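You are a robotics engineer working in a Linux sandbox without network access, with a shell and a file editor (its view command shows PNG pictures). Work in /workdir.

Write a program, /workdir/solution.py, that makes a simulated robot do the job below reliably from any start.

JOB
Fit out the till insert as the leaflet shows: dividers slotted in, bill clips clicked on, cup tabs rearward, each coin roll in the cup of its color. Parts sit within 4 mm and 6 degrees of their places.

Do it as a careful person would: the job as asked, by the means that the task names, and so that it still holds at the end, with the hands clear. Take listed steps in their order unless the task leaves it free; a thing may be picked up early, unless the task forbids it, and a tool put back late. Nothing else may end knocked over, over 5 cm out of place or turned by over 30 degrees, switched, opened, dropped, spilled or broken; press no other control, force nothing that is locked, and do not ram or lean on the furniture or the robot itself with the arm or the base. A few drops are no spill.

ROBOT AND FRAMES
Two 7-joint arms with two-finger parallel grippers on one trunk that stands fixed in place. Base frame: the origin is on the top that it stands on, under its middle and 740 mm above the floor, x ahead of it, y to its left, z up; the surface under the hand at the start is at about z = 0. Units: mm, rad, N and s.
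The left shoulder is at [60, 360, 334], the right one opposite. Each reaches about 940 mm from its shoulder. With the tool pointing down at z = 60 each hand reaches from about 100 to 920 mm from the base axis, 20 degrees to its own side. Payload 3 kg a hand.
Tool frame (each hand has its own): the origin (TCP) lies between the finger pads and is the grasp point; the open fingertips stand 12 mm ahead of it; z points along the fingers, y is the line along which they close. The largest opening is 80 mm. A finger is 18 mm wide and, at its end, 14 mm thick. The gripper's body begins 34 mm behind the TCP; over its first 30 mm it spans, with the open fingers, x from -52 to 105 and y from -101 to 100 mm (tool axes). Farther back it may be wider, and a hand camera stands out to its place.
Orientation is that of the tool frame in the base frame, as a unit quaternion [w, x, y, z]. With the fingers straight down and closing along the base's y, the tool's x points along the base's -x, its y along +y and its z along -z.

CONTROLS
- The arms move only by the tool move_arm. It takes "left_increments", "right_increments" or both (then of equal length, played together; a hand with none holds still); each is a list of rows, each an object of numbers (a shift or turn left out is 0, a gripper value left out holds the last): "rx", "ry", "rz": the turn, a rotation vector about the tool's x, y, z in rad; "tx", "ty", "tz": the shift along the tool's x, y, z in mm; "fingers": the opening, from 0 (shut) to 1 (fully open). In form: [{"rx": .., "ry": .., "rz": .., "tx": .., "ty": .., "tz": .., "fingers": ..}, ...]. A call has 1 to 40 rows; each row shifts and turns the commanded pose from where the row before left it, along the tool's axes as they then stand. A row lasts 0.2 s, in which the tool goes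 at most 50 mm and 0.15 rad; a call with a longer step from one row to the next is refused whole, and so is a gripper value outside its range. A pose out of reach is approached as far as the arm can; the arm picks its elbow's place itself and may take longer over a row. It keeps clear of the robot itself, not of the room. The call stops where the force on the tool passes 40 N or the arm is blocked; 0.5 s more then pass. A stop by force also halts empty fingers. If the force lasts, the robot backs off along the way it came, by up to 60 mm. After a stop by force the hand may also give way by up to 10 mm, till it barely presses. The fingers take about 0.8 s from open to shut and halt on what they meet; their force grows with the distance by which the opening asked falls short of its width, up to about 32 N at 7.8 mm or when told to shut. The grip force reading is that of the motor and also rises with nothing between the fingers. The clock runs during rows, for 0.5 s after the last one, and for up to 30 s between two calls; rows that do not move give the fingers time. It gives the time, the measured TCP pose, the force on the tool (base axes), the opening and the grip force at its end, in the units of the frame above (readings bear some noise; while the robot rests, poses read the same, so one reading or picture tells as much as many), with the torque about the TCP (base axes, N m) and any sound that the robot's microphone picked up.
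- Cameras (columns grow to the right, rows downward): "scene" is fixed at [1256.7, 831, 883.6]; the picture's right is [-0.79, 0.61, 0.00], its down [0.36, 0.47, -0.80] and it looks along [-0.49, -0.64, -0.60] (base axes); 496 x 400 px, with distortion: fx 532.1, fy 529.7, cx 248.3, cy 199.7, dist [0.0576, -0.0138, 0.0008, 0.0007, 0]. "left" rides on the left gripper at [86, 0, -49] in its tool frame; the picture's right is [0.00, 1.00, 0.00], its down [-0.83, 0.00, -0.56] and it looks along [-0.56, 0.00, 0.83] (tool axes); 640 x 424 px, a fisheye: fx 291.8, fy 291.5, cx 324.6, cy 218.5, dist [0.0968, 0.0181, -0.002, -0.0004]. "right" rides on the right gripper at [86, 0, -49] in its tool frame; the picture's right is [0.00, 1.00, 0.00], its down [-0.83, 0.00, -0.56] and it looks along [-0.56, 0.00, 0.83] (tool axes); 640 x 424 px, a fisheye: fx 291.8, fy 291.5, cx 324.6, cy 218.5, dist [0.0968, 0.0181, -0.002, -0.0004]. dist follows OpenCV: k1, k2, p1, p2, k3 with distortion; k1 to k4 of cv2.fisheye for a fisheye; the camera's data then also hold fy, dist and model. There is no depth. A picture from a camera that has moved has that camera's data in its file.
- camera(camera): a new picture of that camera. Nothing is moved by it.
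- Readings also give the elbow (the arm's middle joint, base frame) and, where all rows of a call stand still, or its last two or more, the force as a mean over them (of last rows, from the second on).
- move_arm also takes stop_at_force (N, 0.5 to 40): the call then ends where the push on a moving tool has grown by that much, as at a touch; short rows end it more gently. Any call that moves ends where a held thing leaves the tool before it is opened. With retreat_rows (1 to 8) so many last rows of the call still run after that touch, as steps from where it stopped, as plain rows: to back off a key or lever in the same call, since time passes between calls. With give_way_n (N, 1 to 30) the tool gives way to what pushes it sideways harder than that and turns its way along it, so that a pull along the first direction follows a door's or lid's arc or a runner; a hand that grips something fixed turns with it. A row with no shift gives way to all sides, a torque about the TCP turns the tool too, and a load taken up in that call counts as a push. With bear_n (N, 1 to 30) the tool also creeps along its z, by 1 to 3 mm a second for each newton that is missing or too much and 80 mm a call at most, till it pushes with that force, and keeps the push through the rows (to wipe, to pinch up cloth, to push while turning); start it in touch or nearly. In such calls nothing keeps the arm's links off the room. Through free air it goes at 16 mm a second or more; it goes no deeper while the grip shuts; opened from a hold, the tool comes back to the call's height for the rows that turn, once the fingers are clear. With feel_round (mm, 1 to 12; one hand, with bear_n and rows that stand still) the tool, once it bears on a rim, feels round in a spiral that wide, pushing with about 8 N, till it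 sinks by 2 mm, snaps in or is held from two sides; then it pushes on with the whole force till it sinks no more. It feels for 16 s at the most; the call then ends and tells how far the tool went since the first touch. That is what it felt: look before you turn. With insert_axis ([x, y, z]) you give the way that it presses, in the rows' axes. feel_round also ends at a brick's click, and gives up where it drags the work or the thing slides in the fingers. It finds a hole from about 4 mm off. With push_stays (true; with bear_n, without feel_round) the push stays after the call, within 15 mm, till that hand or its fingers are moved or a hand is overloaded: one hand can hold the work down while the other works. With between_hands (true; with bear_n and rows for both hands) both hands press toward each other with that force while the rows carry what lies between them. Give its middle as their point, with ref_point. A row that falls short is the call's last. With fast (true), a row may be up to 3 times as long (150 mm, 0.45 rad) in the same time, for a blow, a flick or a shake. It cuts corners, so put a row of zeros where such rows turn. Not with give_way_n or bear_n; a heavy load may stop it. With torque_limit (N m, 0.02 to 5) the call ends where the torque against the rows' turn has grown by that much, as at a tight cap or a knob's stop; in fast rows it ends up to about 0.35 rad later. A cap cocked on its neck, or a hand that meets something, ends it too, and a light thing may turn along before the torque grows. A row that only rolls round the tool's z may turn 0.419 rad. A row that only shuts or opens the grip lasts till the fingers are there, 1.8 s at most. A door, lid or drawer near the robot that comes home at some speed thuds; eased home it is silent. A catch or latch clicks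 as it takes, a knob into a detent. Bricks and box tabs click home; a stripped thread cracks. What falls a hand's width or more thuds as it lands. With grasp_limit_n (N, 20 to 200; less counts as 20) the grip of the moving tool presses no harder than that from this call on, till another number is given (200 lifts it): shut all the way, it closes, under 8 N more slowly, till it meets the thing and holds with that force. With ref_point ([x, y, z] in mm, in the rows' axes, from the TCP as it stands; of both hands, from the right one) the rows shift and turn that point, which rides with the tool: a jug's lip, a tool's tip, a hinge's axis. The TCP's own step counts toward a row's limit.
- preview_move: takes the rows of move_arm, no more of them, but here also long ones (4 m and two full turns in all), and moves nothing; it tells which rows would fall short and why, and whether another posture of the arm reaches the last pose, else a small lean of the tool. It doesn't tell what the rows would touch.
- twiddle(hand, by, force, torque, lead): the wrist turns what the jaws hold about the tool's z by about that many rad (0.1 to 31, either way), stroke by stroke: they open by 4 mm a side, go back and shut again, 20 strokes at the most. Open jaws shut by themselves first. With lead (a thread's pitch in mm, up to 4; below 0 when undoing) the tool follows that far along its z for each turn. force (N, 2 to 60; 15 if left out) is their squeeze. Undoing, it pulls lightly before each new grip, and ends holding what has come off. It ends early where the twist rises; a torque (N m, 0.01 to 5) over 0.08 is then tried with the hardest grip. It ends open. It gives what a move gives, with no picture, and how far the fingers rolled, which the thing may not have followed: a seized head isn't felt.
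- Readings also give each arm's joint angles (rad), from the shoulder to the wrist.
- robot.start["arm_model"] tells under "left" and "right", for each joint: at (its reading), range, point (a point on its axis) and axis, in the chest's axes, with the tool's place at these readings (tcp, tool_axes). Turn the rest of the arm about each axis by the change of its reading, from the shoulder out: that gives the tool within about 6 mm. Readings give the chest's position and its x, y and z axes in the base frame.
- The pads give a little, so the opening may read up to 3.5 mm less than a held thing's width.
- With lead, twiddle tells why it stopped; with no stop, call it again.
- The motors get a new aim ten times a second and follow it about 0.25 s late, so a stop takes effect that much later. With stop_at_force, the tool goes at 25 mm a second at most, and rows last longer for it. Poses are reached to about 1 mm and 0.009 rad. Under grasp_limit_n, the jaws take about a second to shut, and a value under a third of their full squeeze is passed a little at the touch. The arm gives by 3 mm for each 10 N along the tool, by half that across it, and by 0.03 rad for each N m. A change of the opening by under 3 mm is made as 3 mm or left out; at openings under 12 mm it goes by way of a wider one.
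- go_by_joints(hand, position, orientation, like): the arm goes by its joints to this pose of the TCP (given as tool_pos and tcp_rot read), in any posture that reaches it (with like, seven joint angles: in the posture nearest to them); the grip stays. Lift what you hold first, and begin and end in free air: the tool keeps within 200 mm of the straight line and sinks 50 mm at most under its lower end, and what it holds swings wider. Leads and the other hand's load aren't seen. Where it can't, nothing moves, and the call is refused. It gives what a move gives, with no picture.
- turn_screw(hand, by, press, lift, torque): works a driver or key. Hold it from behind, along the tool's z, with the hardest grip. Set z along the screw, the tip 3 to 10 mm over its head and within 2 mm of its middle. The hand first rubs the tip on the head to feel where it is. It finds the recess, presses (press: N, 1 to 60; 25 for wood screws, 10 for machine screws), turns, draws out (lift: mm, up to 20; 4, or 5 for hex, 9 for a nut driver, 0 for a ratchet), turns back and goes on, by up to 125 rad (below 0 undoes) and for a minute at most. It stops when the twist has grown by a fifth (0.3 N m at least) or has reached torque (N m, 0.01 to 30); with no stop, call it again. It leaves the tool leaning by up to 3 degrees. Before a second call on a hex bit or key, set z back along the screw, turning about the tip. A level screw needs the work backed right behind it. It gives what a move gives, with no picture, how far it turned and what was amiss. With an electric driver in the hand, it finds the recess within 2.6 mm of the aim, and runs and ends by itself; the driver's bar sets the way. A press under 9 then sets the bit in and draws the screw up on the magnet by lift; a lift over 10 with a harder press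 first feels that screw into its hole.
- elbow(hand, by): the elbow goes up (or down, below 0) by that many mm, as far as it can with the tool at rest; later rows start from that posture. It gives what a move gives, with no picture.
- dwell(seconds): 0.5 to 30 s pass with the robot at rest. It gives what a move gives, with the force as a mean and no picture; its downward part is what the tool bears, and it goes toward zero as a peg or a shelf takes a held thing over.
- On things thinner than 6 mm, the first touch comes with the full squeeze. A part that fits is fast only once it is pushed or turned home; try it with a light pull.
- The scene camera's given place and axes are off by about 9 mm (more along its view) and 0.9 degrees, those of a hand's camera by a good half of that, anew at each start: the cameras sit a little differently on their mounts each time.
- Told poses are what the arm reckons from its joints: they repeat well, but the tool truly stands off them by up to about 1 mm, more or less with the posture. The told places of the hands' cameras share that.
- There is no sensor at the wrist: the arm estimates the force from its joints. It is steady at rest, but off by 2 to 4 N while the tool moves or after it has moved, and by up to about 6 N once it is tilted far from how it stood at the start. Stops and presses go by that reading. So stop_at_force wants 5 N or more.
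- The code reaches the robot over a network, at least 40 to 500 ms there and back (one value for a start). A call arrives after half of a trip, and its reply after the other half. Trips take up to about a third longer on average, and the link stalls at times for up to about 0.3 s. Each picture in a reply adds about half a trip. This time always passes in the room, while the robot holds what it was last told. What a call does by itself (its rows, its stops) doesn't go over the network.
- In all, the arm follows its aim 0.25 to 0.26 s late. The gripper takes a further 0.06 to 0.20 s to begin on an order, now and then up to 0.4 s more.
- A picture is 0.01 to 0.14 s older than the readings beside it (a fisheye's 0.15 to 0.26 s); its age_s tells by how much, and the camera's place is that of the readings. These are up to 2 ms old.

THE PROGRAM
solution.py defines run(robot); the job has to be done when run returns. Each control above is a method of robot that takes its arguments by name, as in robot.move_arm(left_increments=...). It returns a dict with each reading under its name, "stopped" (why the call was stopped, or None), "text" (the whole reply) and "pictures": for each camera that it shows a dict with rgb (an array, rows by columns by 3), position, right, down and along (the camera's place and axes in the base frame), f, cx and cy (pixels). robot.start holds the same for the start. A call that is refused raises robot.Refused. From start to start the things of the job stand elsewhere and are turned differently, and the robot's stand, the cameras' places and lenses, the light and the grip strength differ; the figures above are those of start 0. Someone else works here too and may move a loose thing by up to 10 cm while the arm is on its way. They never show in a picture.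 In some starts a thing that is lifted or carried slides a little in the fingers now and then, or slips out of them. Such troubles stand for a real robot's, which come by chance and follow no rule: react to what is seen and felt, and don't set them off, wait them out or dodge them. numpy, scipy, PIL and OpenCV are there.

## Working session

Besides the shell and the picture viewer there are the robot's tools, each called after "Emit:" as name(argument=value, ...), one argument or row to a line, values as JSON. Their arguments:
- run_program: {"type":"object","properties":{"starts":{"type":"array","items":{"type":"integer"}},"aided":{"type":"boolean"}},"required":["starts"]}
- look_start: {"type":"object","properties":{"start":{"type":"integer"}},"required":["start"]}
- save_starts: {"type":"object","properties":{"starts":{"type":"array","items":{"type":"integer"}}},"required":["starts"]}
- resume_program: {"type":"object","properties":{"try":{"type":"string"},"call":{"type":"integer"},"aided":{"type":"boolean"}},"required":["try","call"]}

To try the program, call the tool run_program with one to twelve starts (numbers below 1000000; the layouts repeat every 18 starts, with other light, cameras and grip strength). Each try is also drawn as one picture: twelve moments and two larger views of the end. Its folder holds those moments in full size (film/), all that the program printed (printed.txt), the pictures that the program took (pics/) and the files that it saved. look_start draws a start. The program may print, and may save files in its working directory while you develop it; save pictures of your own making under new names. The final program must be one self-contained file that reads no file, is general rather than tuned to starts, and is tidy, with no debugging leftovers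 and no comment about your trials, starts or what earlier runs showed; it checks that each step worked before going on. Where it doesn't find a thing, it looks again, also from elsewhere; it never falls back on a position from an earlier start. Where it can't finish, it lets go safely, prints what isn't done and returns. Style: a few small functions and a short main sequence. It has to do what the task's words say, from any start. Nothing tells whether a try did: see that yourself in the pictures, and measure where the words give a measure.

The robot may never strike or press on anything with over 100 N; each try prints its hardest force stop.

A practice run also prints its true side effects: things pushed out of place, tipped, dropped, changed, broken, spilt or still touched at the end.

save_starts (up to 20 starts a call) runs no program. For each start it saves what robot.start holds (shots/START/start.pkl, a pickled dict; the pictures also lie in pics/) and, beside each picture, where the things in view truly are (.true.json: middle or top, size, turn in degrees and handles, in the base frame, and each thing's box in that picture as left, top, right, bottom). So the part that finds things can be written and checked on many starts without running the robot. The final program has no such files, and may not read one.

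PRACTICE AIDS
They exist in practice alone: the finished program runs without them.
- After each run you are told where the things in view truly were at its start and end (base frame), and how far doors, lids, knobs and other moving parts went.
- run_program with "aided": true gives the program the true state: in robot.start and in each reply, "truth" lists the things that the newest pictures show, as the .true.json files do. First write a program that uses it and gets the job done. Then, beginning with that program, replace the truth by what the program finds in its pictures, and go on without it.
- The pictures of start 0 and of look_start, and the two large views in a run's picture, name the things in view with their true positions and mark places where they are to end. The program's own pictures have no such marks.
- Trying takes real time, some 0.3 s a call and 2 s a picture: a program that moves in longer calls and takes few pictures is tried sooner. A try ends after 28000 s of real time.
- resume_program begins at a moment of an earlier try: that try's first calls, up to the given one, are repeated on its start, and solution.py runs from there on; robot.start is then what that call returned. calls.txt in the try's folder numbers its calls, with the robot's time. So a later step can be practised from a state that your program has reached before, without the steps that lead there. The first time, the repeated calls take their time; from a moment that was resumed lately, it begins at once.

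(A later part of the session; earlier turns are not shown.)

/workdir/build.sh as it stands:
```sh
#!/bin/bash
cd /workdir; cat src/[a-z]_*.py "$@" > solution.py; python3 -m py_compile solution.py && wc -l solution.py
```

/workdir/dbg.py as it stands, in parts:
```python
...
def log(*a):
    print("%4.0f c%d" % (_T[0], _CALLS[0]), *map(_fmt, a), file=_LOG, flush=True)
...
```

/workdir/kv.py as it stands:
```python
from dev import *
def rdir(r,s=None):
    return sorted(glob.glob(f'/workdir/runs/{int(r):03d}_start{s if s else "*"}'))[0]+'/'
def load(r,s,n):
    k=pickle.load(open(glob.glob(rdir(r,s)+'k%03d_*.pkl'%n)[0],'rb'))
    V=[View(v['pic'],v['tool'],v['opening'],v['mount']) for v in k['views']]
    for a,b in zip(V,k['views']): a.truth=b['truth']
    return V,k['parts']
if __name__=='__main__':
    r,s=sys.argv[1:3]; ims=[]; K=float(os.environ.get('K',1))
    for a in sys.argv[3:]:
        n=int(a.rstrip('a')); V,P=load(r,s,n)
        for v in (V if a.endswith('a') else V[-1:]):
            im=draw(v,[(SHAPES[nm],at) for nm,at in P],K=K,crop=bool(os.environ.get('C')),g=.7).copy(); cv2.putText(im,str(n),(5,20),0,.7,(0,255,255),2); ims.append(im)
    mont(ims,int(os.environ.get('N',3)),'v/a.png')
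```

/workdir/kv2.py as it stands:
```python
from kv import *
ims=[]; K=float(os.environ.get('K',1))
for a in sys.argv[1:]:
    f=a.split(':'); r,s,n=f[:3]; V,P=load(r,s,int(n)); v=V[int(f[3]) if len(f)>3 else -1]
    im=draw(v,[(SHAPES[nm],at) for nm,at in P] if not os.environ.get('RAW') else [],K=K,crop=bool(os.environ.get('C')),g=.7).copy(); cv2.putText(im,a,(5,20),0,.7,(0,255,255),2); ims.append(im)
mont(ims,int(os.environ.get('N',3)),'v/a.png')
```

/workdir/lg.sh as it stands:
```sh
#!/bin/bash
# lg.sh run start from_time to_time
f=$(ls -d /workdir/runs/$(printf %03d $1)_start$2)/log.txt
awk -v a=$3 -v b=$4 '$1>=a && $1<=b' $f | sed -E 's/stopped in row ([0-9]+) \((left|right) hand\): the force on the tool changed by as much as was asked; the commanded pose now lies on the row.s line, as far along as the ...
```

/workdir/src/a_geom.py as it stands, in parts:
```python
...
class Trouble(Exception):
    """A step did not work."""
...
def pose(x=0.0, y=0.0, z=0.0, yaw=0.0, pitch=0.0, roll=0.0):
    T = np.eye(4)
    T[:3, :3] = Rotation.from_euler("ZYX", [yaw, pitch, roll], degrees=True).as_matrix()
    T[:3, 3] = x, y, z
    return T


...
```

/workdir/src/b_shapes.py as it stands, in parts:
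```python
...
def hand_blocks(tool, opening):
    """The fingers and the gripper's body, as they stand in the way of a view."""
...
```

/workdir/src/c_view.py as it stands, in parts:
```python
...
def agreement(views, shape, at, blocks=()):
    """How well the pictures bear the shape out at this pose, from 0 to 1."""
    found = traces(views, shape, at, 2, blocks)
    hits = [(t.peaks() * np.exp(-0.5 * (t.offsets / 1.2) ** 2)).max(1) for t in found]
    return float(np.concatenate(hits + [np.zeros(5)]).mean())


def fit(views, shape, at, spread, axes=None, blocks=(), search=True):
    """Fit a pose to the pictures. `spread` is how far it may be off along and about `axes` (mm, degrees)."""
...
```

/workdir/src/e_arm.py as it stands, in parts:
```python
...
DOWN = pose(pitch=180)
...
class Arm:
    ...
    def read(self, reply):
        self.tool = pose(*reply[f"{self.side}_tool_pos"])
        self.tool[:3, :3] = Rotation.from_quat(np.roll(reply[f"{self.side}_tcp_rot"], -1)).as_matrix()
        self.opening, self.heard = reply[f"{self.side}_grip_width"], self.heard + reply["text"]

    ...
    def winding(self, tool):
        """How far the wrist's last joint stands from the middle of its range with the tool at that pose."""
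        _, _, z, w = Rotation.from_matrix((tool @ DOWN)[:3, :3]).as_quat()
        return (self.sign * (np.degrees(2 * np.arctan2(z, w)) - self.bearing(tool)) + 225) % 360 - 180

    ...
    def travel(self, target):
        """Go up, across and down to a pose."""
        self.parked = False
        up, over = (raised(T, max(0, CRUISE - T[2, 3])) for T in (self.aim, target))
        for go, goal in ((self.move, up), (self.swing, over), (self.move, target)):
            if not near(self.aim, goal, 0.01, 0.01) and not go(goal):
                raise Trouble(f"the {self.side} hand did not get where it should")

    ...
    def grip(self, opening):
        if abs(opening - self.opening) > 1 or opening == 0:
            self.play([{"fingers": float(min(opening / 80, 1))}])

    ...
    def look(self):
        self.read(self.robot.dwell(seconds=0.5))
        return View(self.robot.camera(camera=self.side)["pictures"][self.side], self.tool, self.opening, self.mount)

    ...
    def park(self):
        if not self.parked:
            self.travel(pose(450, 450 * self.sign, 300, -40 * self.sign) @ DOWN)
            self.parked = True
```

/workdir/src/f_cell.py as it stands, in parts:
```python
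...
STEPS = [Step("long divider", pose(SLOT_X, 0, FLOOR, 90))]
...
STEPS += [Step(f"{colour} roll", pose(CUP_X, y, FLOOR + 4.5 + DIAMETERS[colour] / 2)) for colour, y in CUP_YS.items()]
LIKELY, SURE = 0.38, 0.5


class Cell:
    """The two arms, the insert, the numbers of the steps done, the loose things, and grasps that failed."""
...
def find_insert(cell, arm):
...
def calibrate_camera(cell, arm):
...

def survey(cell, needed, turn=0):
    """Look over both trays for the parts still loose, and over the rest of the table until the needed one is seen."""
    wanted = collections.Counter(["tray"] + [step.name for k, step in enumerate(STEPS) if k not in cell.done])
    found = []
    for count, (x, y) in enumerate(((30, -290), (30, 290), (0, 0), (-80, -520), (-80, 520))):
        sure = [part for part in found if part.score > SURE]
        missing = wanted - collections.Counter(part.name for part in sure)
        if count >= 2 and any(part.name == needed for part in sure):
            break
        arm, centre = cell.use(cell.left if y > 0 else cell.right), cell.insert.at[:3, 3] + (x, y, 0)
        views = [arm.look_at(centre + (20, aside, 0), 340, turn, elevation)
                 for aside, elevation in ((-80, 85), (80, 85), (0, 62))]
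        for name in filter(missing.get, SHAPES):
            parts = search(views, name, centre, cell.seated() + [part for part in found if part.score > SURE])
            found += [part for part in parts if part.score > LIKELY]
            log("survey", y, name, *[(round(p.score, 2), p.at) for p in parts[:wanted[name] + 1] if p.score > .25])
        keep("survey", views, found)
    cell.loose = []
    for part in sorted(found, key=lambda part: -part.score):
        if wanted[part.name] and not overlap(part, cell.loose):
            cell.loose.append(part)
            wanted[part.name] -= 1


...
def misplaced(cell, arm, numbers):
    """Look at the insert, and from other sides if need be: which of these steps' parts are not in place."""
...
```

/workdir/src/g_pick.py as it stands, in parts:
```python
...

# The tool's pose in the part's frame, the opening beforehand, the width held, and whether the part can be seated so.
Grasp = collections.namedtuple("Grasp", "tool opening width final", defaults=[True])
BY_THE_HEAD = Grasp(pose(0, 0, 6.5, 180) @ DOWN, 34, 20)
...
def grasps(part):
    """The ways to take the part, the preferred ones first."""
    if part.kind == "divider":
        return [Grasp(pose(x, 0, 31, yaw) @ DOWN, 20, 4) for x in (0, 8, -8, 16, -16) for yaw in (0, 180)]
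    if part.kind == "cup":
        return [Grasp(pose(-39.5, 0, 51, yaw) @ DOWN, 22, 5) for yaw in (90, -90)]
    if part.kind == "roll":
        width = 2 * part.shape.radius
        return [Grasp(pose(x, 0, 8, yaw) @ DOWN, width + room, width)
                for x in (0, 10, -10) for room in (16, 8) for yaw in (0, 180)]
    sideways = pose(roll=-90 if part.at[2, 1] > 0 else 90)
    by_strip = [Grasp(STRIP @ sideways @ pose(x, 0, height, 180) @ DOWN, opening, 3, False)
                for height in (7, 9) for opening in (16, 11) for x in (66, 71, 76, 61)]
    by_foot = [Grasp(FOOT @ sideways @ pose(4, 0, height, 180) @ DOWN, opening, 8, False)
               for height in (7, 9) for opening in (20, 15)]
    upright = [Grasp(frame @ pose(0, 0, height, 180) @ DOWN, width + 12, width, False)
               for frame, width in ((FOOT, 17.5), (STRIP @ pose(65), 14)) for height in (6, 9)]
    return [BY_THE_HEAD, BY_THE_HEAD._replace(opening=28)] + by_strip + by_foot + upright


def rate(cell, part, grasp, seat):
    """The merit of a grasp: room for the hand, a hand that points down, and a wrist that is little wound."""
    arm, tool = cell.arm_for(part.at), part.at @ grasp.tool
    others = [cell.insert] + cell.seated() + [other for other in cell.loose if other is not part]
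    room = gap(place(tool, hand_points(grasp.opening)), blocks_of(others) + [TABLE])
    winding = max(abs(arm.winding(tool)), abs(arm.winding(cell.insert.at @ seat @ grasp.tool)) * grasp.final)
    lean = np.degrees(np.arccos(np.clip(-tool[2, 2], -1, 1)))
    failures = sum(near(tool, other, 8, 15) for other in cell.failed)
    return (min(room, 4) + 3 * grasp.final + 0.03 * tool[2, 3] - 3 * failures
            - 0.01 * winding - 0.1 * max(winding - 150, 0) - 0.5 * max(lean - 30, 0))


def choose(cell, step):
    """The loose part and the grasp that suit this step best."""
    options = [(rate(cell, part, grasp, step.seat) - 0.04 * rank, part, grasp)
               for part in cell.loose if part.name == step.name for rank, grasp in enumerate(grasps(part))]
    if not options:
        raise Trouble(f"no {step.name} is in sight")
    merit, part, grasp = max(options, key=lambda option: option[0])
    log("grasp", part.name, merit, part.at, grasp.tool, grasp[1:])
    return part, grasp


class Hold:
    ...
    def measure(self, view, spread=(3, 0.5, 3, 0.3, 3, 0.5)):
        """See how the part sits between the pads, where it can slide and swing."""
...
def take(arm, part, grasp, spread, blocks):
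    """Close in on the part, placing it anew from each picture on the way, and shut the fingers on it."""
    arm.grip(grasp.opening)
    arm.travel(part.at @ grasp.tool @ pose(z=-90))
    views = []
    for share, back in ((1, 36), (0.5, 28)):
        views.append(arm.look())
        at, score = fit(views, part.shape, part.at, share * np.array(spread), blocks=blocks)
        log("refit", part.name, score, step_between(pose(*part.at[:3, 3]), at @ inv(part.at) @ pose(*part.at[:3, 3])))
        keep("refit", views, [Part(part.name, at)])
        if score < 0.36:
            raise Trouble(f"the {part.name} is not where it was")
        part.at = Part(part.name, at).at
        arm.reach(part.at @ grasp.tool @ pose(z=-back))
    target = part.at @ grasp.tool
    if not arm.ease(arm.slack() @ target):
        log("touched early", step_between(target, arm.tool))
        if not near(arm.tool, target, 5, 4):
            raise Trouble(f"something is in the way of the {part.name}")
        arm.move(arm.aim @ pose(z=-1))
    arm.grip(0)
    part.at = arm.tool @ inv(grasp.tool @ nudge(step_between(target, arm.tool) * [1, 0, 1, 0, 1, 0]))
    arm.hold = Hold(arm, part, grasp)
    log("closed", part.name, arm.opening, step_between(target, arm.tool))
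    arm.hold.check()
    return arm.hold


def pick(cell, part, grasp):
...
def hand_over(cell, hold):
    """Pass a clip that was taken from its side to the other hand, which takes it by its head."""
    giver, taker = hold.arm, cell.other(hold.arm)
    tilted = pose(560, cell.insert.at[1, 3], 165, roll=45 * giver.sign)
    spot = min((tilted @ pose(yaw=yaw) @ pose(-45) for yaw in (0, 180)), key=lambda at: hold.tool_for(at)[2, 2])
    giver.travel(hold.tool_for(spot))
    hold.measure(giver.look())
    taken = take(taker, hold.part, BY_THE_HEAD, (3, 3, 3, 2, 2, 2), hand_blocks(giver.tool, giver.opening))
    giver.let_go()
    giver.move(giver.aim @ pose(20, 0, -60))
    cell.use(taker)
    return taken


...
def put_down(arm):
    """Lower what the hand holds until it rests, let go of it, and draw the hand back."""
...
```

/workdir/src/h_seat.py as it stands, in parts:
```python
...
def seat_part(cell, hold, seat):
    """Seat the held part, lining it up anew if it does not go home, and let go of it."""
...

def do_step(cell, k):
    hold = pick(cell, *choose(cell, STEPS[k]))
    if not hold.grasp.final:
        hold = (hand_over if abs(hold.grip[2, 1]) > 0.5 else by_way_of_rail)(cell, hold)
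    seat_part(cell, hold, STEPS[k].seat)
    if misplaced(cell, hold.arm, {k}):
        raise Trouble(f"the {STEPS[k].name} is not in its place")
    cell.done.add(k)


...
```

Emit:
run_program(
  starts=[19,31],
  aided=true,
)

```text
start 19: the program ran to its end; ended at 1630 s after 824 calls; force stops 0; side effects: none; picture: runs/015_start19/film.png
truly, at the start (base frame, mm): till insert middle [538.0, 52.0, 22.0], turned 91.0 degrees; long divider middle [415.0, 340.0, 22.0], turned 91.0 degrees; short divider middle [574.0, 230.0, 22.0], turned -179.0 degrees; short divider middle [574.0, 270.0, 22.0], turned -179.0 degrees; nickel cup middle [582.0, -242.0, 31.0], turned 83.0 degrees; nickel roll middle [462.0, -145.0, 15.0], turned 87.0 degrees; dime cup middle [577.0, -329.0, 31.0], turned 86.0 degrees; dime roll middle [491.0, 441.0, 13.0], turned 91.0 degrees; quarter cup middle [447.0, -322.0, 31.0], turned 89.0 degrees; quarter roll middle [494.0, 365.0, 16.0], turned -10.0 degrees; dollar cup middle [461.0, -220.0, 31.0], turned -99.0 degrees; dollar roll middle [592.0, -153.0, 18.0], turned 87.0 degrees; bill clip middle [506.0, 305.0, 14.0], turned -150.0 degrees; bill clip middle [615.0, 357.0, 14.0], turned -89.0 degrees; bill clip middle [602.0, 483.0, 11.0], turned 161.0 degrees; divider tray middle [533.0, 342.0, 17.0], turned 91.0 degrees
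truly, at the end (base frame, mm): till insert middle [537.0, 51.0, 22.0], turned 91.0 degrees; long divider middle [579.0, 53.0, 22.0], turned 91.0 degrees; short divider middle [497.0, 89.0, 22.0], turned -179.0 degrees; short divider middle [497.0, 12.0, 22.0], turned -179.0 degrees; nickel cup middle [553.0, -231.0, 31.0], turned 85.0 degrees; nickel roll middle [462.0, -145.0, 15.0], turned 87.0 degrees; dime cup middle [577.0, -329.0, 31.0], turned 86.0 degrees; dime roll middle [491.0, 442.0, 14.0], turned 91.0 degrees; quarter cup middle [447.0, -322.0, 31.0], turned 89.0 degrees; quarter roll middle [494.0, 366.0, 17.0], turned -9.0 degrees; dollar cup middle [459.0, -220.0, 31.0], turned -100.0 degrees; dollar roll middle [592.0, -153.0, 18.0], turned 87.0 degrees; bill clip middle [452.0, -28.0, 29.0], turned 91.0 degrees; bill clip middle [449.0, 127.0, 29.0], turned 91.0 degrees; bill clip middle [451.0, 49.0, 29.0], turned 90.0 degrees; divider tray middle [533.0, 343.0, 17.0], turned 91.0 degrees
Trying again: the clip has slipped in the hand.
Trying again: the clip has slipped in the hand.
Trying again: the clip has slipped in the hand.
Trying again: the clip has slipped in the hand.
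Trying again: the clip has slipped in the hand.
Trying again: the blue cup is not in the hand.
Trying again: something is in the way of the blue cup.
Trying again: something is in the way of the blue cup.
Trying again: something is in the way of the blue cup.
Trying again: something is in the way of the blue cup.
Trying again: something is in the way of the blue cup.
Giving up: the blue cup could not be fitted.
Not done: blue cup, green cup, orange cup, grey cup, blue roll, green roll, orange roll, grey roll

start 31: the program ran to its end; ended at 861 s after 611 calls; force stops 0; side effects: none; picture: runs/015_start31/film.png
truly, at the start (base frame, mm): till insert middle [524.0, -50.0, 22.0], turned 90.0 degrees; long divider middle [411.0, 228.0, 22.0], turned 91.0 degrees; short divider middle [571.0, 120.0, 22.0], turned -179.0 degrees; short divider middle [570.0, 160.0, 22.0], turned -179.0 degrees; nickel cup middle [610.0, -333.0, 31.0], turned -17.0 degrees; nickel roll middle [521.0, -216.0, 15.0], turned -88.0 degrees; dime cup middle [595.0, -425.0, 31.0], turned 89.0 degrees; dime roll middle [486.0, 330.0, 13.0], turned 91.0 degrees; quarter cup middle [465.0, -425.0, 31.0], turned 92.0 degrees; quarter roll middle [487.0, 270.0, 16.0], turned 91.0 degrees; dollar cup middle [465.0, -337.0, 31.0], turned 95.0 degrees; dollar roll middle [699.0, -249.0, 14.0], turned 178.0 degrees; bill clip middle [649.0, 207.0, 14.0], turned -102.0 degrees; bill clip middle [603.0, 276.0, 27.0], turned 91.0 degrees; bill clip middle [601.0, 334.0, 27.0], turned 91.0 degrees; coin cup tray middle [530.0, -340.0, 6.0], turned 90.0 degrees
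truly, at the end (base frame, mm): till insert middle [523.0, -51.0, 22.0], turned 90.0 degrees; long divider middle [564.0, -51.0, 22.0], turned 90.0 degrees; short divider middle [482.0, -13.0, 22.0], turned -180.0 degrees; short divider middle [482.0, -90.0, 22.0], turned 0.0 degrees; nickel cup middle [618.0, -137.0, 31.0], turned 91.0 degrees; nickel roll middle [619.0, -138.0, 19.0], turned -90.0 degrees; dime cup middle [618.0, -80.0, 31.0], turned 91.0 degrees; dime roll middle [617.0, -79.0, 17.0], turned 91.0 degrees; quarter cup middle [618.0, -22.0, 31.0], turned 91.0 degrees; quarter roll middle [618.0, -22.0, 20.0], turned 91.0 degrees; dollar cup middle [618.0, 36.0, 31.0], turned 90.0 degrees; dollar roll middle [622.0, 37.0, 22.0], turned 90.0 degrees; bill clip middle [436.0, 26.0, 29.0], turned 90.0 degrees; bill clip middle [437.0, -128.0, 29.0], turned 90.0 degrees; bill clip middle [437.0, -51.0, 29.0], turned 90.0 degrees; coin cup tray middle [530.0, -340.0, 6.0], turned 90.0 degrees
Done.
```

```bash
cd /workdir; W=150 ./lg.sh 15 19 0 520 | grep -v "truth" | head -130
```

```text
 6 c4 find insert 0.63 <541.0 56.4 -3.0 | 0.5 -0.3 0.0>
 29 c19 calibrated left [6.7 6.9 7.2 6.7 6.8] [-3.0 1.3 -4.0 0.4 0.1 -0.7] <538.6 53.9 -0.0 | 1.2 -0.0 0.0>
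 54 c35 calibrated right [7.7 7.4 7.4 7.8 7.3] [5.5 4.6 -1.5 -0.4 -0.6 -0.4] <538.4 52.5 0.2 | 1.2 -0.0 0.0>
 66 c44 survey -290 short divider
 66 c44 survey -290 long divider
 66 c44 survey -290 clip
 66 c44 survey -290 tray (0.39 <517.1 -241.0 -5.5 | -3.1 -0.2 -1.5>)
 66 c44 survey -290 blue cup (0.76 <581.9 -241.3 4.4 | -7.1 0.2 0.3>)
 66 c44 survey -290 green cup (0.75 <577.3 -329.3 3.7 | -4.1 0.3 0.3>)
 66 c44 survey -290 orange cup (0.80 <448.0 -322.3 3.8 | -1.2 -0.1 0.1>)
 66 c44 survey -290 grey cup (0.76 <461.3 -220.7 4.2 | 171.2 0.1 -0.6>) (0.32 <643.5 -39.0 1.3 | 4.0 5.3 -3.2>)
 66 c44 survey -290 blue roll (0.84 <462.1 -145.9 16.1 | 176.8 -0.0 0.0>)
 66 c44 survey -290 green roll
 66 c44 survey -290 orange roll
 66 c44 survey -290 grey roll (0.65 <591.8 -152.7 19.1 | -3.9 0.3 0.0>) #1
 107 c54 survey 290 short divider (0.73 <575.2 230.1 4.2 | 1.2 -0.6 -2.6>) (0.71 <574.5 271.5 4.9 | 0.9 -0.5 -0.5>)
 107 c54 survey 290 long divider (0.69 <417.8 341.9 4.9 | 90.9 -0.1 0.9>)
 107 c54 survey 290 clip (0.68 <600.8 406.9 13.7 | -89.5 1.9 95.1>) (0.67 <585.8 437.1 16.1 | 71.8 -14.7 -2.0>) (0.61 <540.3 343.2 14.1 | -150.3 0.0 9
 107 c54 survey 290 tray (0.61 <531.8 343.7 -1.4 | 0.9 -0.5 -0.0>)
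 107 c54 survey 290 green roll (0.65 <491.7 442.8 14.1 | -179.4 0.9 0.0>)
 107 c54 survey 290 orange roll (0.78 <494.7 366.9 16.3 | -99.2 0.3 0.0>) #2
 107 c54 grasp long divider 7.63 <417.8 341.9 4.9 | 90.9 -0.1 0.9> <0.0 0.0 31.0 | -0.0 0.0 180.0> (20 4 True)
 135 c59 refit long divider 0.70 [-0.8 -2.3 0.1 0.2 0.4 -0.1] #3
 140 c64 refit long divider 0.70 [-0.3 -0.1 0.0 0.0 0.1 -0.0] #4
 146 c69 closed long divider 3.40 [0.3 0.1 -0.2 -0.0 -0.4 -0.1]
 154 c75 in hand long divider 0.66 [0.0 -0.1 -0.0 -0.0 -0.0 -0.0] w 3.40 #5
 154 c75 insert 0.74 [0.1 1.5 -0.1 0.0 -0.0 -0.1] #6
 158 c78 insert 0.69 [-0.7 -1.0 -0.7 0.0 -0.1 0.1] #7
 158 c78 in hand long divider 0.70 [3.1 0.0 0.4 0.0 -0.2 -0.0] w 3.40 #8
 158 c78 in hand long divider 0.66 [-0.0 0.0 -0.0 0.0 -0.0 0.0] w 3.40 #9
 163 c82 stage (-2 25 11) True [-1.8 -0.6 30.6 -0.2 3.0 -0.2]
 164 c83 stage (2.30 25 11) True [0.9 0.1 30.9 -0.2 3.3 -0.3]
 165 c84 stage (2.30 23 0) True [0.8 -0.2 23.5 -0.1 0.4 -0.5]
 166 c85 stage (1 18 0) True [0.8 0.0 18.2 -0.1 0.4 -0.3]
 168 c86 stage (0.50 -4 0) True [0.8 -0.5 -0.6 -0.1 0.1 -0.3]
 186 c97 insert 0.69 [0.3 0.0 -0.2 0.1 -0.1 0.0] #10
 186 c97 home? long divider 0.62 [0.5 -1.8 0.2 -1.7 0.1 0.1] #11
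 186 c97 grasp short divider 7.23 <574.5 271.5 4.9 | 0.9 -0.5 -0.5> <0.0 0.0 31.0 | 180.0 0.0 180.0> (20 4 True)
 194 c102 refit short divider 0.68 [-0.8 -0.1 0.1 -0.1 0.0 -0.1] #12
 197 c105 refit short divider 0.73 [0.1 -0.0 -0.0 -0.0 0.1 -0.0] #13
 204 c110 closed short divider 3.40 [-0.3 0.3 -0.1 0.2 -0.1 -0.0]
 210 c116 in hand short divider 0.51 [0.0 1.3 -0.0 -0.0 0.0 -0.1] w 3.40 #14
 210 c116 insert 0.70 [-0.1 0.5 0.6 0.1 -0.1 0.1] #15
 214 c119 insert 0.69 [-0.5 -0.9 0.5 0.1 -0.2 -0.1] #16
 214 c119 in hand short divider 0.66 [-0.3 0.0 -1.5 -0.0 0.4 -0.0] w 3.40 #17
 214 c119 in hand short divider 0.56 [0.0 0.0 -0.0 -0.0 0.0 -0.0] w 3.40 #18
 219 c123 stage (-2 25 11) True [-1.9 0.6 30.9 -0.1 3.7 -0.4]
 220 c124 stage (2.30 25 11) True [1.0 -0.2 30.4 -0.1 3.8 -0.4]
 221 c125 stage (2.30 23 0) True [1.1 -0.1 23.4 -0.4 -0.1 -0.4]
 222 c126 stage (1 18 0) True [1.0 -0.2 18.3 -0.4 -0.1 -0.4]
 224 c127 stage (0.50 -4 0) True [1.1 -0.3 0.6 -0.5 -0.1 -0.4]
 240 c138 insert 0.69 [0.3 -0.5 -0.1 0.1 -0.0 -0.1] #19
 240 c138 home? short divider 0.63 [0.9 -0.2 -0.0 -0.4 -0.4 0.4] #20
 240 c138 grasp short divider 7.28 <575.2 230.1 4.2 | 1.2 -0.6 -2.6> <0.0 0.0 31.0 | 180.0 0.0 180.0> (20 4 True)
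 248 c143 refit short divider 0.59 [-0.2 0.7 0.0 -0.1 -0.1 -0.1] #21
 253 c148 refit short divider 0.61 [0.1 0.2 -0.0 -0.1 -0.0 -0.1] #22
 259 c153 closed short divider 3.40 [-0.1 0.5 0.1 -0.3 -0.2 -0.1]
 266 c159 in hand short divider 0.59 [0.0 1.2 -0.0 -0.0 0.0 0.2] w 3.40 #23
 266 c159 insert 0.66 [-0.2 0.2 0.4 -0.1 -0.1 -0.1] #24
 270 c162 insert 0.72 [-0.3 -0.2 0.4 0.1 -0.3 0.2] #25
 270 c162 in hand short divider 0.75 [0.7 0.0 -1.6 0.0 0.6 0.0] w 3.40 #26
 270 c162 in hand short divider 0.60 [-0.0 -0.1 0.0 0.0 -0.0 -0.1] w 3.40 #27
 275 c166 stage (-2 25 11) True [-1.9 -0.4 30.1 0.2 3.4 -0.1]
 276 c167 stage (2.30 25 11) True [1.1 -0.8 30.1 0.3 3.5 -0.1]
 277 c168 stage (2.30 23 0) True [1.2 -0.6 22.8 0.0 -0.1 0.0]
 278 c169 stage (1 18 0) True [1.5 -0.5 17.3 0.0 -0.1 0.1]
 280 c170 stage (0.50 -4 0) True [1.4 -0.6 0.0 -0.1 -0.1 0.1]
 297 c181 insert 0.70 [0.2 -0.3 -0.2 0.1 -0.1 0.1] #28
 297 c181 home? short divider 0.68 [0.8 0.6 -0.9 0.4 -0.3 -0.0] #29
 297 c181 grasp clip 3.06 <540.3 343.2 14.1 | -150.3 0.0 91.8> <102.4 7.0 -33.8 | -0.0 -0.0 90.0> (20 8 False)
 306 c186 refit clip 0.48 [-0.9 1.4 0.0 -0.0 0.0 0.3] #30
 311 c191 refit clip 0.47 [0.0 -0.4 -0.0 0.1 -0.0 -0.4] #31
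 317 c196 closed clip 9.00 [-1.0 0.0 0.0 0.0 -0.3 0.1]
 329 c201 in hand clip 0.40 [-0.4 -0.0 -0.6 0.0 -0.5 0.0] w 9.00 #32
 337 c205 refit clip 0.79 [0.6 -0.8 0.6 -0.5 -0.1 -0.3] #33
 342 c210 refit clip 0.77 [-0.4 0.6 -0.9 0.0 0.1 0.0] #34
 348 c215 closed clip 19.50 [0.5 -0.1 0.1 0.1 -0.1 -0.1]
 361 c223 in hand clip 0.85 [0.6 0.4 0.5 -0.0 -0.8 0.2] w 19.50 #35
 361 c223 insert 0.73 [-1.5 -0.8 0.0 0.1 -0.1 0.1] #36
 366 c227 .. move_arm TOUCH r4 TOUCH r4
 366 c227 touch [0.6 -0.0 2.2 -0.4 -0.3 -0.1]
 368 c228 .. move_arm TOUCH r6 heard: snap / TOUCH r6
 368 c228 pressed [0.4 -1.2 -0.2 -0.2 -0.3 -0.1]
 384 c238 insert 0.75 [0.0 -1.6 0.1 0.1 -0.1 0.2] #37
 384 c238 home? clip 0.76 [0.4 -0.2 0.6 -0.3 -0.4 -0.0] #38
 384 c238 grasp clip 2.85 <585.8 437.1 16.1 | 71.8 -14.7 -2.0> <73.1 0.0 -13.9 | 0.0 20.1 180.0> (26 14 False)
 393 c244 refit clip 0.75 [0.6 3.2 0.1 0.1 -0.0 -0.2] #39
 398 c249 refit clip 0.73 [0.1 0.1 0.1 0.1 -0.0 0.0] #40
 404 c254 closed clip 12.90 [-0.4 0.8 0.1 0.2 -0.2 -0.2]
 407 c257 in hand clip 0.50 [0.2 -0.6 0.7 0.0 -0.4 0.0] w 12.90 #41
 423 c268 refit clip 0.67 [-2.5 2.2 0.2 0.0 -0.1 -0.3] #42
 428 c273 refit clip 0.72 [-0.1 -0.3 0.1 0.0 -0.0 0.1] #43
 435 c278 closed clip 19.50 [-0.5 0.2 0.2 -0.0 -0.1 -0.1]
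 442 c284 in hand clip 0.68 [-2.8 -1.0 0.8 0.1 1.8 -0.3] w 19.50 #44
 442 c284 insert 0.69 [0.1 1.8 0.2 0.1 -0.1 -0.1] #45
 446 c288 .. move_arm TOUCH r4 TOUCH r4
 446 c288 touch [-0.6 -0.2 5.9 0.1 0.2 -0.4]
 449 c289 .. move_arm stopped in row 3 (left hand): it sank and bears again, or is held from two sides; the commanded pose is now the measured one the
 449 c289 felt [-1.5 0.2 -0.1 -0.1 -1.3 -0.4]
 465 c299 insert 0.67 [0.4 -0.1 -0.2 0.2 -0.1 -0.1] #46
 465 c299 home? clip 0.70 [-0.3 -0.3 0.7 -0.6 -0.4 -0.3] #47
 465 c299 grasp clip 2.46 <600.8 406.9 13.7 | -89.5 1.9 95.1> <102.4 9.0 -33.8 | -0.0 -0.0 90.0> (20 8 False)
 474 c304 refit clip 0.50 [-1.5 2.0 0.2 -0.1 0.1 0.4] #48
 479 c309 refit clip 0.51 [0.1 0.1 0.0 -0.0 0.0 -0.1] #49
 486 c314 closed clip 9.40 [-0.1 0.6 0.4 -0.2 -0.1 -0.4]
 498 c319 in hand clip 0.30 [-0.4 0.1 -1.1 -0.0 -0.7 0.0] w 9.20 #50
 498 c319 TROUBLE the clip has slipped in the hand
```

```bash
cd /workdir; W=170 ./lg.sh 15 19 498 1400 | grep -v "survey\|find insert" | head -110
```

```text
 498 c319 truth bill clip [565.0, 65.0, 153.0] 90.00 44
 498 c319 in hand clip 0.30 [-0.4 0.1 -1.1 -0.0 -0.7 0.0] w 9.20 #50
 498 c319 TROUBLE the clip has slipped in the hand
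 524 c329 truth bill clip [617.0, 360.0, 14.0] -91.00 90
 584 c349 grasp clip 2.44 <604.3 410.0 14.5 | -90.9 2.9 95.1> <102.4 9.0 -33.8 | -0.0 -0.0 90.0> (20 8 False)
 608 c354 refit clip 0.49 [-1.4 1.3 0.0 -0.2 -0.1 -0.1] #53
 613 c359 refit clip 0.49 [0.4 -1.4 -0.0 0.1 0.0 0.3] #54
 620 c364 closed clip 9.10 [-0.8 0.2 -0.1 -0.4 0.1 -0.1]
 632 c369 truth bill clip [564.0, 64.0, 154.0] 91.00 45
 632 c369 in hand clip 0.32 [0.1 0.2 -0.3 -0.0 0.9 -0.1] w 9.10 #55
 632 c369 TROUBLE the clip has slipped in the hand
 658 c379 truth bill clip [620.0, 361.0, 14.0] -92.00 90
 716 c399 grasp clip 2.46 <607.5 411.2 15.4 | -91.9 2.8 93.4> <102.4 9.0 -33.8 | -0.0 -0.0 90.0> (20 8 False)
 737 c404 refit clip 0.51 [-1.1 -0.5 -0.0 -0.1 -0.0 0.3] #58
 742 c409 refit clip 0.50 [-0.0 -0.3 -0.0 0.0 -0.0 0.1] #59
 749 c414 closed clip 8.80 [0.3 0.4 0.3 0.4 -0.1 -0.3]
 761 c419 in hand clip 0.27 [-0.0 -0.0 0.0 -0.0 -0.2 0.0] w 8.80 #60
 761 c419 TROUBLE the clip has slipped in the hand
 843 c449 grasp clip 2.52 <607.8 411.1 15.6 | -91.2 2.7 95.3> <102.4 7.0 -33.8 | -0.0 -0.0 90.0> (20 8 False)
 868 c454 refit clip 0.47 [-0.2 -0.1 0.0 0.0 -0.0 -0.4] #63
 873 c459 refit clip 0.47 [0.2 -0.8 -0.1 0.0 0.0 0.0] #64
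 880 c464 closed clip 8.80 [-0.4 0.5 -1.5 -0.2 -0.0 -0.4]
 892 c469 truth bill clip [564.0, 62.0, 154.0] 91.00 44
 892 c469 in hand clip 0.32 [0.3 0.1 0.0 0.0 1.0 -0.1] w 8.80 #65
 892 c469 TROUBLE the clip has slipped in the hand
 918 c479 truth bill clip [623.0, 362.0, 14.0] -91.00 90
 974 c499 grasp clip 2.52 <609.9 411.6 15.4 | -91.6 2.2 94.0> <102.4 7.0 -33.8 | -0.0 -0.0 90.0> (20 8 False)
1000 c504 refit clip 0.49 [-0.9 -0.5 0.0 0.1 0.0 0.2] #68
1005 c509 refit clip 0.50 [-0.1 -0.7 -0.1 0.0 0.0 0.3] #69
1010 c512 closed clip 9.00 [-0.8 0.3 -0.4 0.1 -0.4 0.0]
1022 c517 truth bill clip [562.0, 62.0, 153.0] 90.00 45
1022 c517 in hand clip 0.28 [-0.0 -0.1 0.2 -0.0 -0.8 0.1] w 9.00 #70
1022 c517 TROUBLE the clip has slipped in the hand
1103 c547 grasp clip 2.43 <611.4 412.5 15.0 | -91.3 3.5 94.7> <102.4 9.0 -33.8 | -0.0 -0.0 90.0> (20 8 False)
1124 c552 refit clip 0.49 [-1.2 0.3 0.0 -0.1 -0.0 0.2] #73
1129 c557 refit clip 0.49 [0.1 -0.1 -0.0 -0.1 -0.0 0.0] #74
1136 c562 closed clip 9.10 [0.3 0.7 -0.9 -0.2 -0.2 0.2]
1148 c567 in hand clip 0.38 [-0.8 0.1 -1.6 -0.0 -0.3 0.0] w 9.00 #75
1155 c571 refit clip 0.81 [3.3 -1.1 -0.4 0.6 -1.4 0.8] #76
1160 c576 refit clip 0.74 [-0.3 0.3 -0.6 -0.0 -0.0 0.0] #77
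1167 c581 closed clip 19.40 [0.3 0.2 -0.6 -0.0 -0.5 0.3]
1180 c589 truth bill clip [450.0, 127.0, 52.0] 91.00 1
1180 c589 in hand clip 0.83 [0.1 0.5 1.2 -0.0 -0.4 0.1] w 19.40 #78
1180 c589 insert 0.72 [-0.2 1.1 -0.3 -0.0 -0.1 0.1] #79
1185 c593 .. move_arm TOUCH r3 TOUCH r3
1185 c593 touch [0.1 0.2 7.6 0.0 -0.3 -0.2]
1187 c594 .. move_arm stopped in row 3 (right hand): it sank and bears again, or is held from two sides; the commanded pose is now the measured one the right tool went si
1187 c594 felt [0.2 -0.9 1.2 0.2 0.3 -0.2]
1198 c601 truth long divider [579.0, 53.0, 22.0] 91.00 0
1198 c601 truth bill clip [449.0, 127.0, 29.0] 91.00 0
1203 c604 insert 0.75 [-0.1 -1.4 0.1 0.1 -0.1 0.0] #80
1203 c604 home? clip 0.73 [0.1 -0.3 1.2 1.0 -0.1 -0.5] #81
1203 c604 grasp blue cup 8.44 <582.0 -241.2 4.8 | -7.0 0.1 0.6> <-39.5 0.0 51.0 | -90.0 0.0 180.0> (22 5 True)
1208 c608 refit blue cup 0.85 [0.3 0.4 -0.1 -0.3 -0.2 0.3] #82
1212 c612 truth nickel cup [553.0, -231.0, 31.0] 85.00 0
1212 c612 refit blue cup 0.50 [0.0 -0.0 -0.0 -0.0 -0.0 -0.0] #83
1218 c617 closed blue cup 0.00 [-0.1 -0.1 0.1 -0.2 0.4 0.1]
1218 c617 TROUBLE the blue cup is not in the hand
1272 c645 grasp blue cup 2.02 <553.6 -230.4 4.6 | -5.0 -0.1 0.5> <-39.5 0.0 51.0 | -90.0 0.0 180.0> (22 5 True)
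1288 c650 refit blue cup 0.82 [0.3 0.3 0.1 -0.4 -0.1 0.1] #86
1293 c655 refit blue cup 0.79 [-0.1 -0.0 -0.3 -0.1 0.0 0.1] #87
1296 c657 .. move_arm TOUCH r5 TOUCH r5
1296 c657 touched early [-0.5 -0.0 -15.4 -0.0 0.0 -0.1]
1296 c657 TROUBLE something is in the way of the blue cup
1350 c684 grasp blue cup -1.02 <553.5 -230.6 4.7 | -4.9 0.1 0.1> <-39.5 0.0 51.0 | 90.0 0.0 -180.0> (22 5 True)
1368 c689 refit blue cup 0.80 [-0.1 0.3 -0.2 0.3 -0.0 0.1] #90
1373 c694 refit blue cup 0.80 [-0.3 -0.1 0.1 -0.1 0.0 -0.1] #91
1378 c698 .. move_arm TOUCH r6 TOUCH r6
1378 c698 touched early [-0.2 1.1 -14.7 0.1 -0.2 -0.2]
1378 c698 TROUBLE something is in the way of the blue cup
```

```bash
cd /workdir; K=1 N=3 python3 kv2.py 15:19:50 15:19:49 15:19:76 15:19:83 15:19:87 15:19:41
```

```text
(no output)
```

View /workdir/v/a.png

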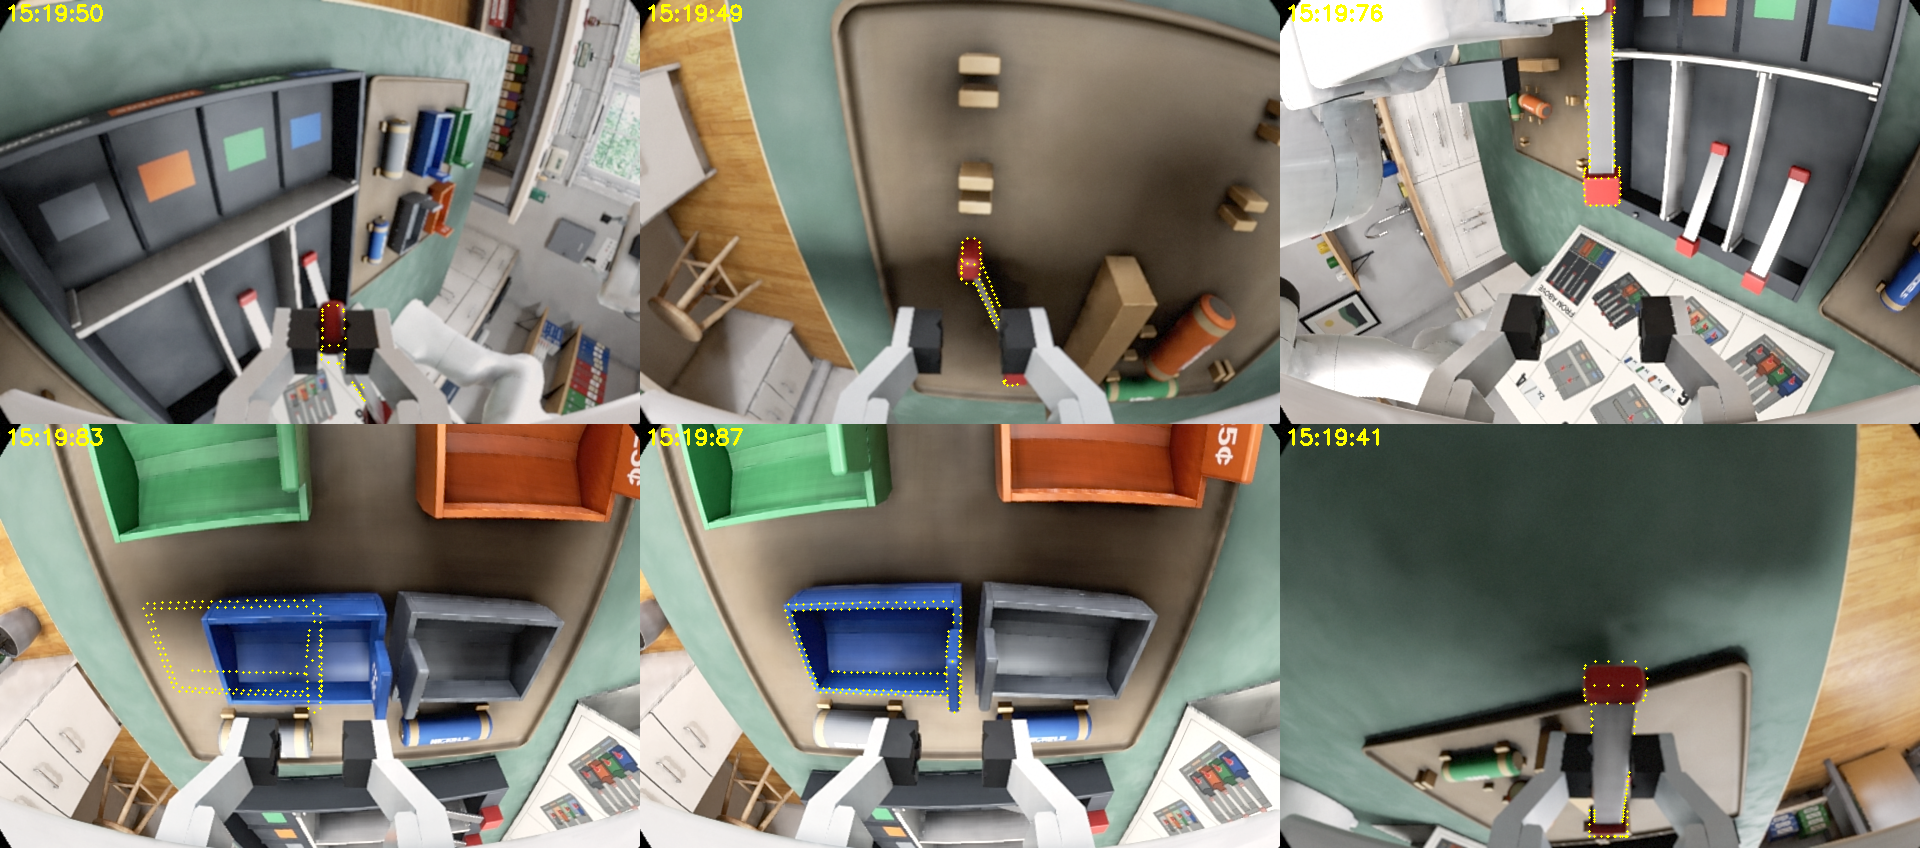

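```bash
cd /workdir; python3 - <<'E'
def sub(f,a,b):
    s=open(f).read(); assert s.count(a)==1,(f,a,s.count(a)); open(f,'w').write(s.replace(a,b))
g='src/g_pick.py'; h='src/h_seat.py'; f='src/f_cell.py'
sub(g,'''        return [Grasp(pose(-39.5, 0, 51, yaw) @ DOWN, 22, 5) for yaw in (90, -90)]''',
'''        by_faces = [Grasp(pose(-39.5, 0, 51, yaw) @ DOWN, 22, 5) for yaw in (90, -90)]
        return by_faces + [Grasp(pose(-36.5, 0, 51, yaw) @ DOWN, 42, 29.5) for yaw in (180, 0)]''')
sub(g,'''def choose(cell, step):
    """The loose part and the grasp that suit this step best."""
    options = [(rate(cell, part, grasp, step.seat) - 0.04 * rank, part, grasp)
               for part in cell.loose if part.name == step.name for rank, grasp in enumerate(grasps(part))]
    if not options:
        raise Trouble(f"no {step.name} is in sight")
    merit, part, grasp = max(options, key=lambda option: option[0])
    log("grasp", part.name, merit, part.at, grasp.tool, grasp[1:])
    return part, grasp
''','''def choose(cell, numbers):
    """The one of these steps that is easiest now, with its part and grasp."""
    options = [(rate(cell, part, grasp, STEPS[k].seat) - grasp.cost - 0.04 * rank - 0.5 * k, k, part, grasp)
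               for k in numbers for part in cell.loose if part.name == STEPS[k].name
               for rank, grasp in enumerate(grasps(part))]
    if not options:
        raise Trouble(f"no {names(numbers)} is in sight")
    merit, k, part, grasp = max(options, key=lambda option: option[0])
    log("grasp", k, part.name, merit + 0.5 * k, part.at, grasp.tool, grasp[1:])
    return k, part, grasp
''')
sub(g,'''# The tool's pose in the part's frame, the opening beforehand, the width held, and whether the part can be seated so.
Grasp = collections.namedtuple("Grasp", "tool opening width final", defaults=[True])''','''# The tool's pose in the part's frame, the opening beforehand, the width held, and how unwelcome the grasp is.
Grasp = collections.namedtuple("Grasp", "tool opening width cost", defaults=[0])
REGRASP = 3''')
sub(g,'42, 29.5) for','42, 29.5, 2) for')
sub(g,'opening, 3, False)','opening, 3, REGRASP)'); sub(g,'opening, 8, False)','opening, 9, REGRASP)'); sub(g,'width, False)','width, REGRASP)')
sub(g,'''    winding = max(abs(arm.winding(tool)), abs(arm.winding(cell.insert.at @ seat @ grasp.tool)) * grasp.final)''',
'''    winding = max(abs(arm.winding(T)) for T in [tool] + [cell.insert.at @ seat @ grasp.tool] * (grasp.cost < REGRASP))''')
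sub(g,'min(room, 4) + 3 * grasp.final + 0.03','min(room, 4) + 0.03')
sub(g,'''        at, score = fit(views, part.shape, part.at, share * np.array(spread), blocks=blocks)
''','''        at, _ = fit(views, part.shape, part.at, share * np.array(spread), blocks=blocks)
        score = agreement(views[-1:], part.shape, at, blocks)
''')
sub(g,'''    hold.measure(giver.look())
    taken =''','''    taker.grip(BY_THE_HEAD.opening)
    taker.travel(hold.at @ BY_THE_HEAD.tool @ pose(z=-90))
    view = taker.look()
    view.screens += hand_blocks(giver.tool, giver.opening)
    hold.measure(view, (4, 3, 4, 1.5, 3, 1.5))
    taken =''')
sub(f,'''LIKELY, SURE = 0.38, 0.5
''','''STAGES = [{0}, {1, 2}, {3, 4, 5}, {6, 7, 8, 9}, {10, 11, 12, 13}]
LIKELY, SURE = 0.38, 0.5


def names(numbers):
    return ", ".join(STEPS[k].name for k in sorted(numbers))
''')
sub(f,'''def survey(cell, needed, turn=0):
    """Look over both trays for the parts still loose, and over the rest of the table until the needed one is seen."""''',
'''def serves(parts, numbers):
    return any(part.name == STEPS[k].name and part.score > SURE for part in parts for k in numbers)


def survey(cell, numbers, turn):
    """Look over both trays for the loose parts, and further until one for these steps has been seen."""''')
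sub(f,'if count >= 2 and any(part.name == needed for part in sure):','if count >= 2 and serves(found, numbers):')
s=open(h).read(); i=s.index('def do_step')
s=s[:i]+'''def do_step(cell, k, part, grasp):
    hold = pick(cell, part, grasp)
    if grasp.cost == REGRASP:
        hold = (hand_over if abs(hold.grip[2, 1]) > 0.5 else by_way_of_rail)(cell, hold)
    seat_part(cell, hold, STEPS[k].seat)
    if misplaced(cell, hold.arm, {k}):
        raise Trouble(f"the {part.name} is not in its place")
    cell.done.add(k)


def free_hands(cell):
    for arm in sorted((cell.left, cell.right), key=lambda arm: arm.hold is not None):
        put_down(arm)
        arm.park()


def do_one_of(cell, numbers):
    """Do one of these steps; after a mishap, free the hands, look at everything anew and try again."""
    for attempt, turn in enumerate((0, 30, -30, 60, 0, 30, -30, 60)):
        try:
            if attempt:
                free_hands(cell)
                find_insert(cell, cell.right)
            if attempt or not serves(cell.loose, numbers):
                survey(cell, numbers, turn)
            return do_step(cell, *choose(cell, numbers))
        except Trouble as trouble:
            print(f"Trying again: {trouble}."); log("TROUBLE", trouble)
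    raise Trouble("too many attempts have failed")


def run(robot):
    cell, everything = Cell(robot), set(range(len(STEPS)))
    try:
        find_insert(cell, cell.left)
        for arm in (cell.left, cell.right):
            calibrate_camera(cell, arm)
        for _ in range(3):
            for stage in STAGES:
                while stage - cell.done:
                    do_one_of(cell, stage - cell.done)
            cell.done -= misplaced(cell, cell.right, everything)
            if cell.done == everything:
                break
    except Trouble as trouble:
        print(f"Giving up: {trouble}.")
    free_hands(cell)
    print("Done." if cell.done == everything else f"Not done: {names(everything - cell.done)}.")
'''
open(h,'w').write(s)
E
./build.sh dbg.py
cat > st.py <<'E'
# stats of logged scores: st.py run [run ...]
import sys,glob,re,collections,numpy as np
D=collections.defaultdict(list)
for r in sys.argv[1:]:
    for f in sorted(glob.glob(f'/workdir/runs/{int(r):03d}_start*/log.txt')):
        tag=f.split('/')[-2].replace('_start',':')
        for l in open(f):
            m=re.match(r'\s*(\d+) c\d+ (refit|in hand|home\?|insert|find insert) ?([a-z ]*?) ?(\d\.\d\d)',l)
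            if m: D[m[2],(m[3].split() or [''])[-1]].append((float(m[4]),tag+'@'+m[1]))
for k in sorted(D):
    v=sorted(D[k]); print(k,len(v),'med %.2f'%v[len(v)//2][0],' '.join('%.2f(%s)'%x for x in v[:5]))
E
python3 st.py 15
```

```text
1179 solution.py
('find insert', '') 12 med 0.64 0.61(015:19@1556) 0.62(015:19@1230) 0.62(015:19@1307) 0.62(015:19@1392) 0.62(015:19@1469)
('home?', 'clip') 9 med 0.73 0.53(015:31@323) 0.64(015:31@369) 0.70(015:19@465) 0.73(015:19@1203) 0.73(015:31@855)
('home?', 'cup') 8 med 0.75 0.71(015:31@855) 0.72(015:31@565) 0.74(015:31@602) 0.74(015:31@855) 0.75(015:31@683)
('home?', 'divider') 9 med 0.69 0.62(015:19@186) 0.63(015:19@240) 0.68(015:19@297) 0.68(015:31@855) 0.69(015:31@171)
('home?', 'roll') 8 med 0.64 0.55(015:31@763) 0.60(015:31@845) 0.62(015:31@855) 0.63(015:31@855) 0.64(015:31@855)
('in hand', 'clip') 15 med 0.50 0.27(015:19@761) 0.28(015:19@1022) 0.30(015:19@498) 0.32(015:19@632) 0.32(015:19@892)
('in hand', 'cup') 4 med 0.75 0.74(015:31@584) 0.75(015:31@546) 0.75(015:31@665) 0.80(015:31@624)
('in hand', 'divider') 18 med 0.64 0.51(015:19@210) 0.52(015:31@197) 0.56(015:19@214) 0.58(015:31@146) 0.59(015:19@266)
('in hand', 'roll') 4 med 0.54 0.44(015:31@829) 0.51(015:31@786) 0.54(015:31@747) 0.58(015:31@706)
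('insert', '') 47 med 0.69 0.52(015:31@706) 0.55(015:31@546) 0.57(015:31@786) 0.58(015:31@665) 0.59(015:31@683)
('refit', 'clip') 30 med 0.63 0.47(015:19@311) 0.47(015:19@868) 0.47(015:19@873) 0.48(015:19@306) 0.49(015:19@1000)
('refit', 'cup') 20 med 0.82 0.50(015:19@1212) 0.75(015:31@533) 0.76(015:31@529) 0.76(015:31@570) 0.76(015:31@648)
('refit', 'divider') 12 med 0.73 0.59(015:19@248) 0.61(015:19@253) 0.68(015:19@194) 0.70(015:19@135) 0.70(015:19@140)
('refit', 'roll') 8 med 0.74 0.48(015:31@815) 0.49(015:31@811) 0.67(015:31@769) 0.71(015:31@774) 0.74(015:31@690)
```

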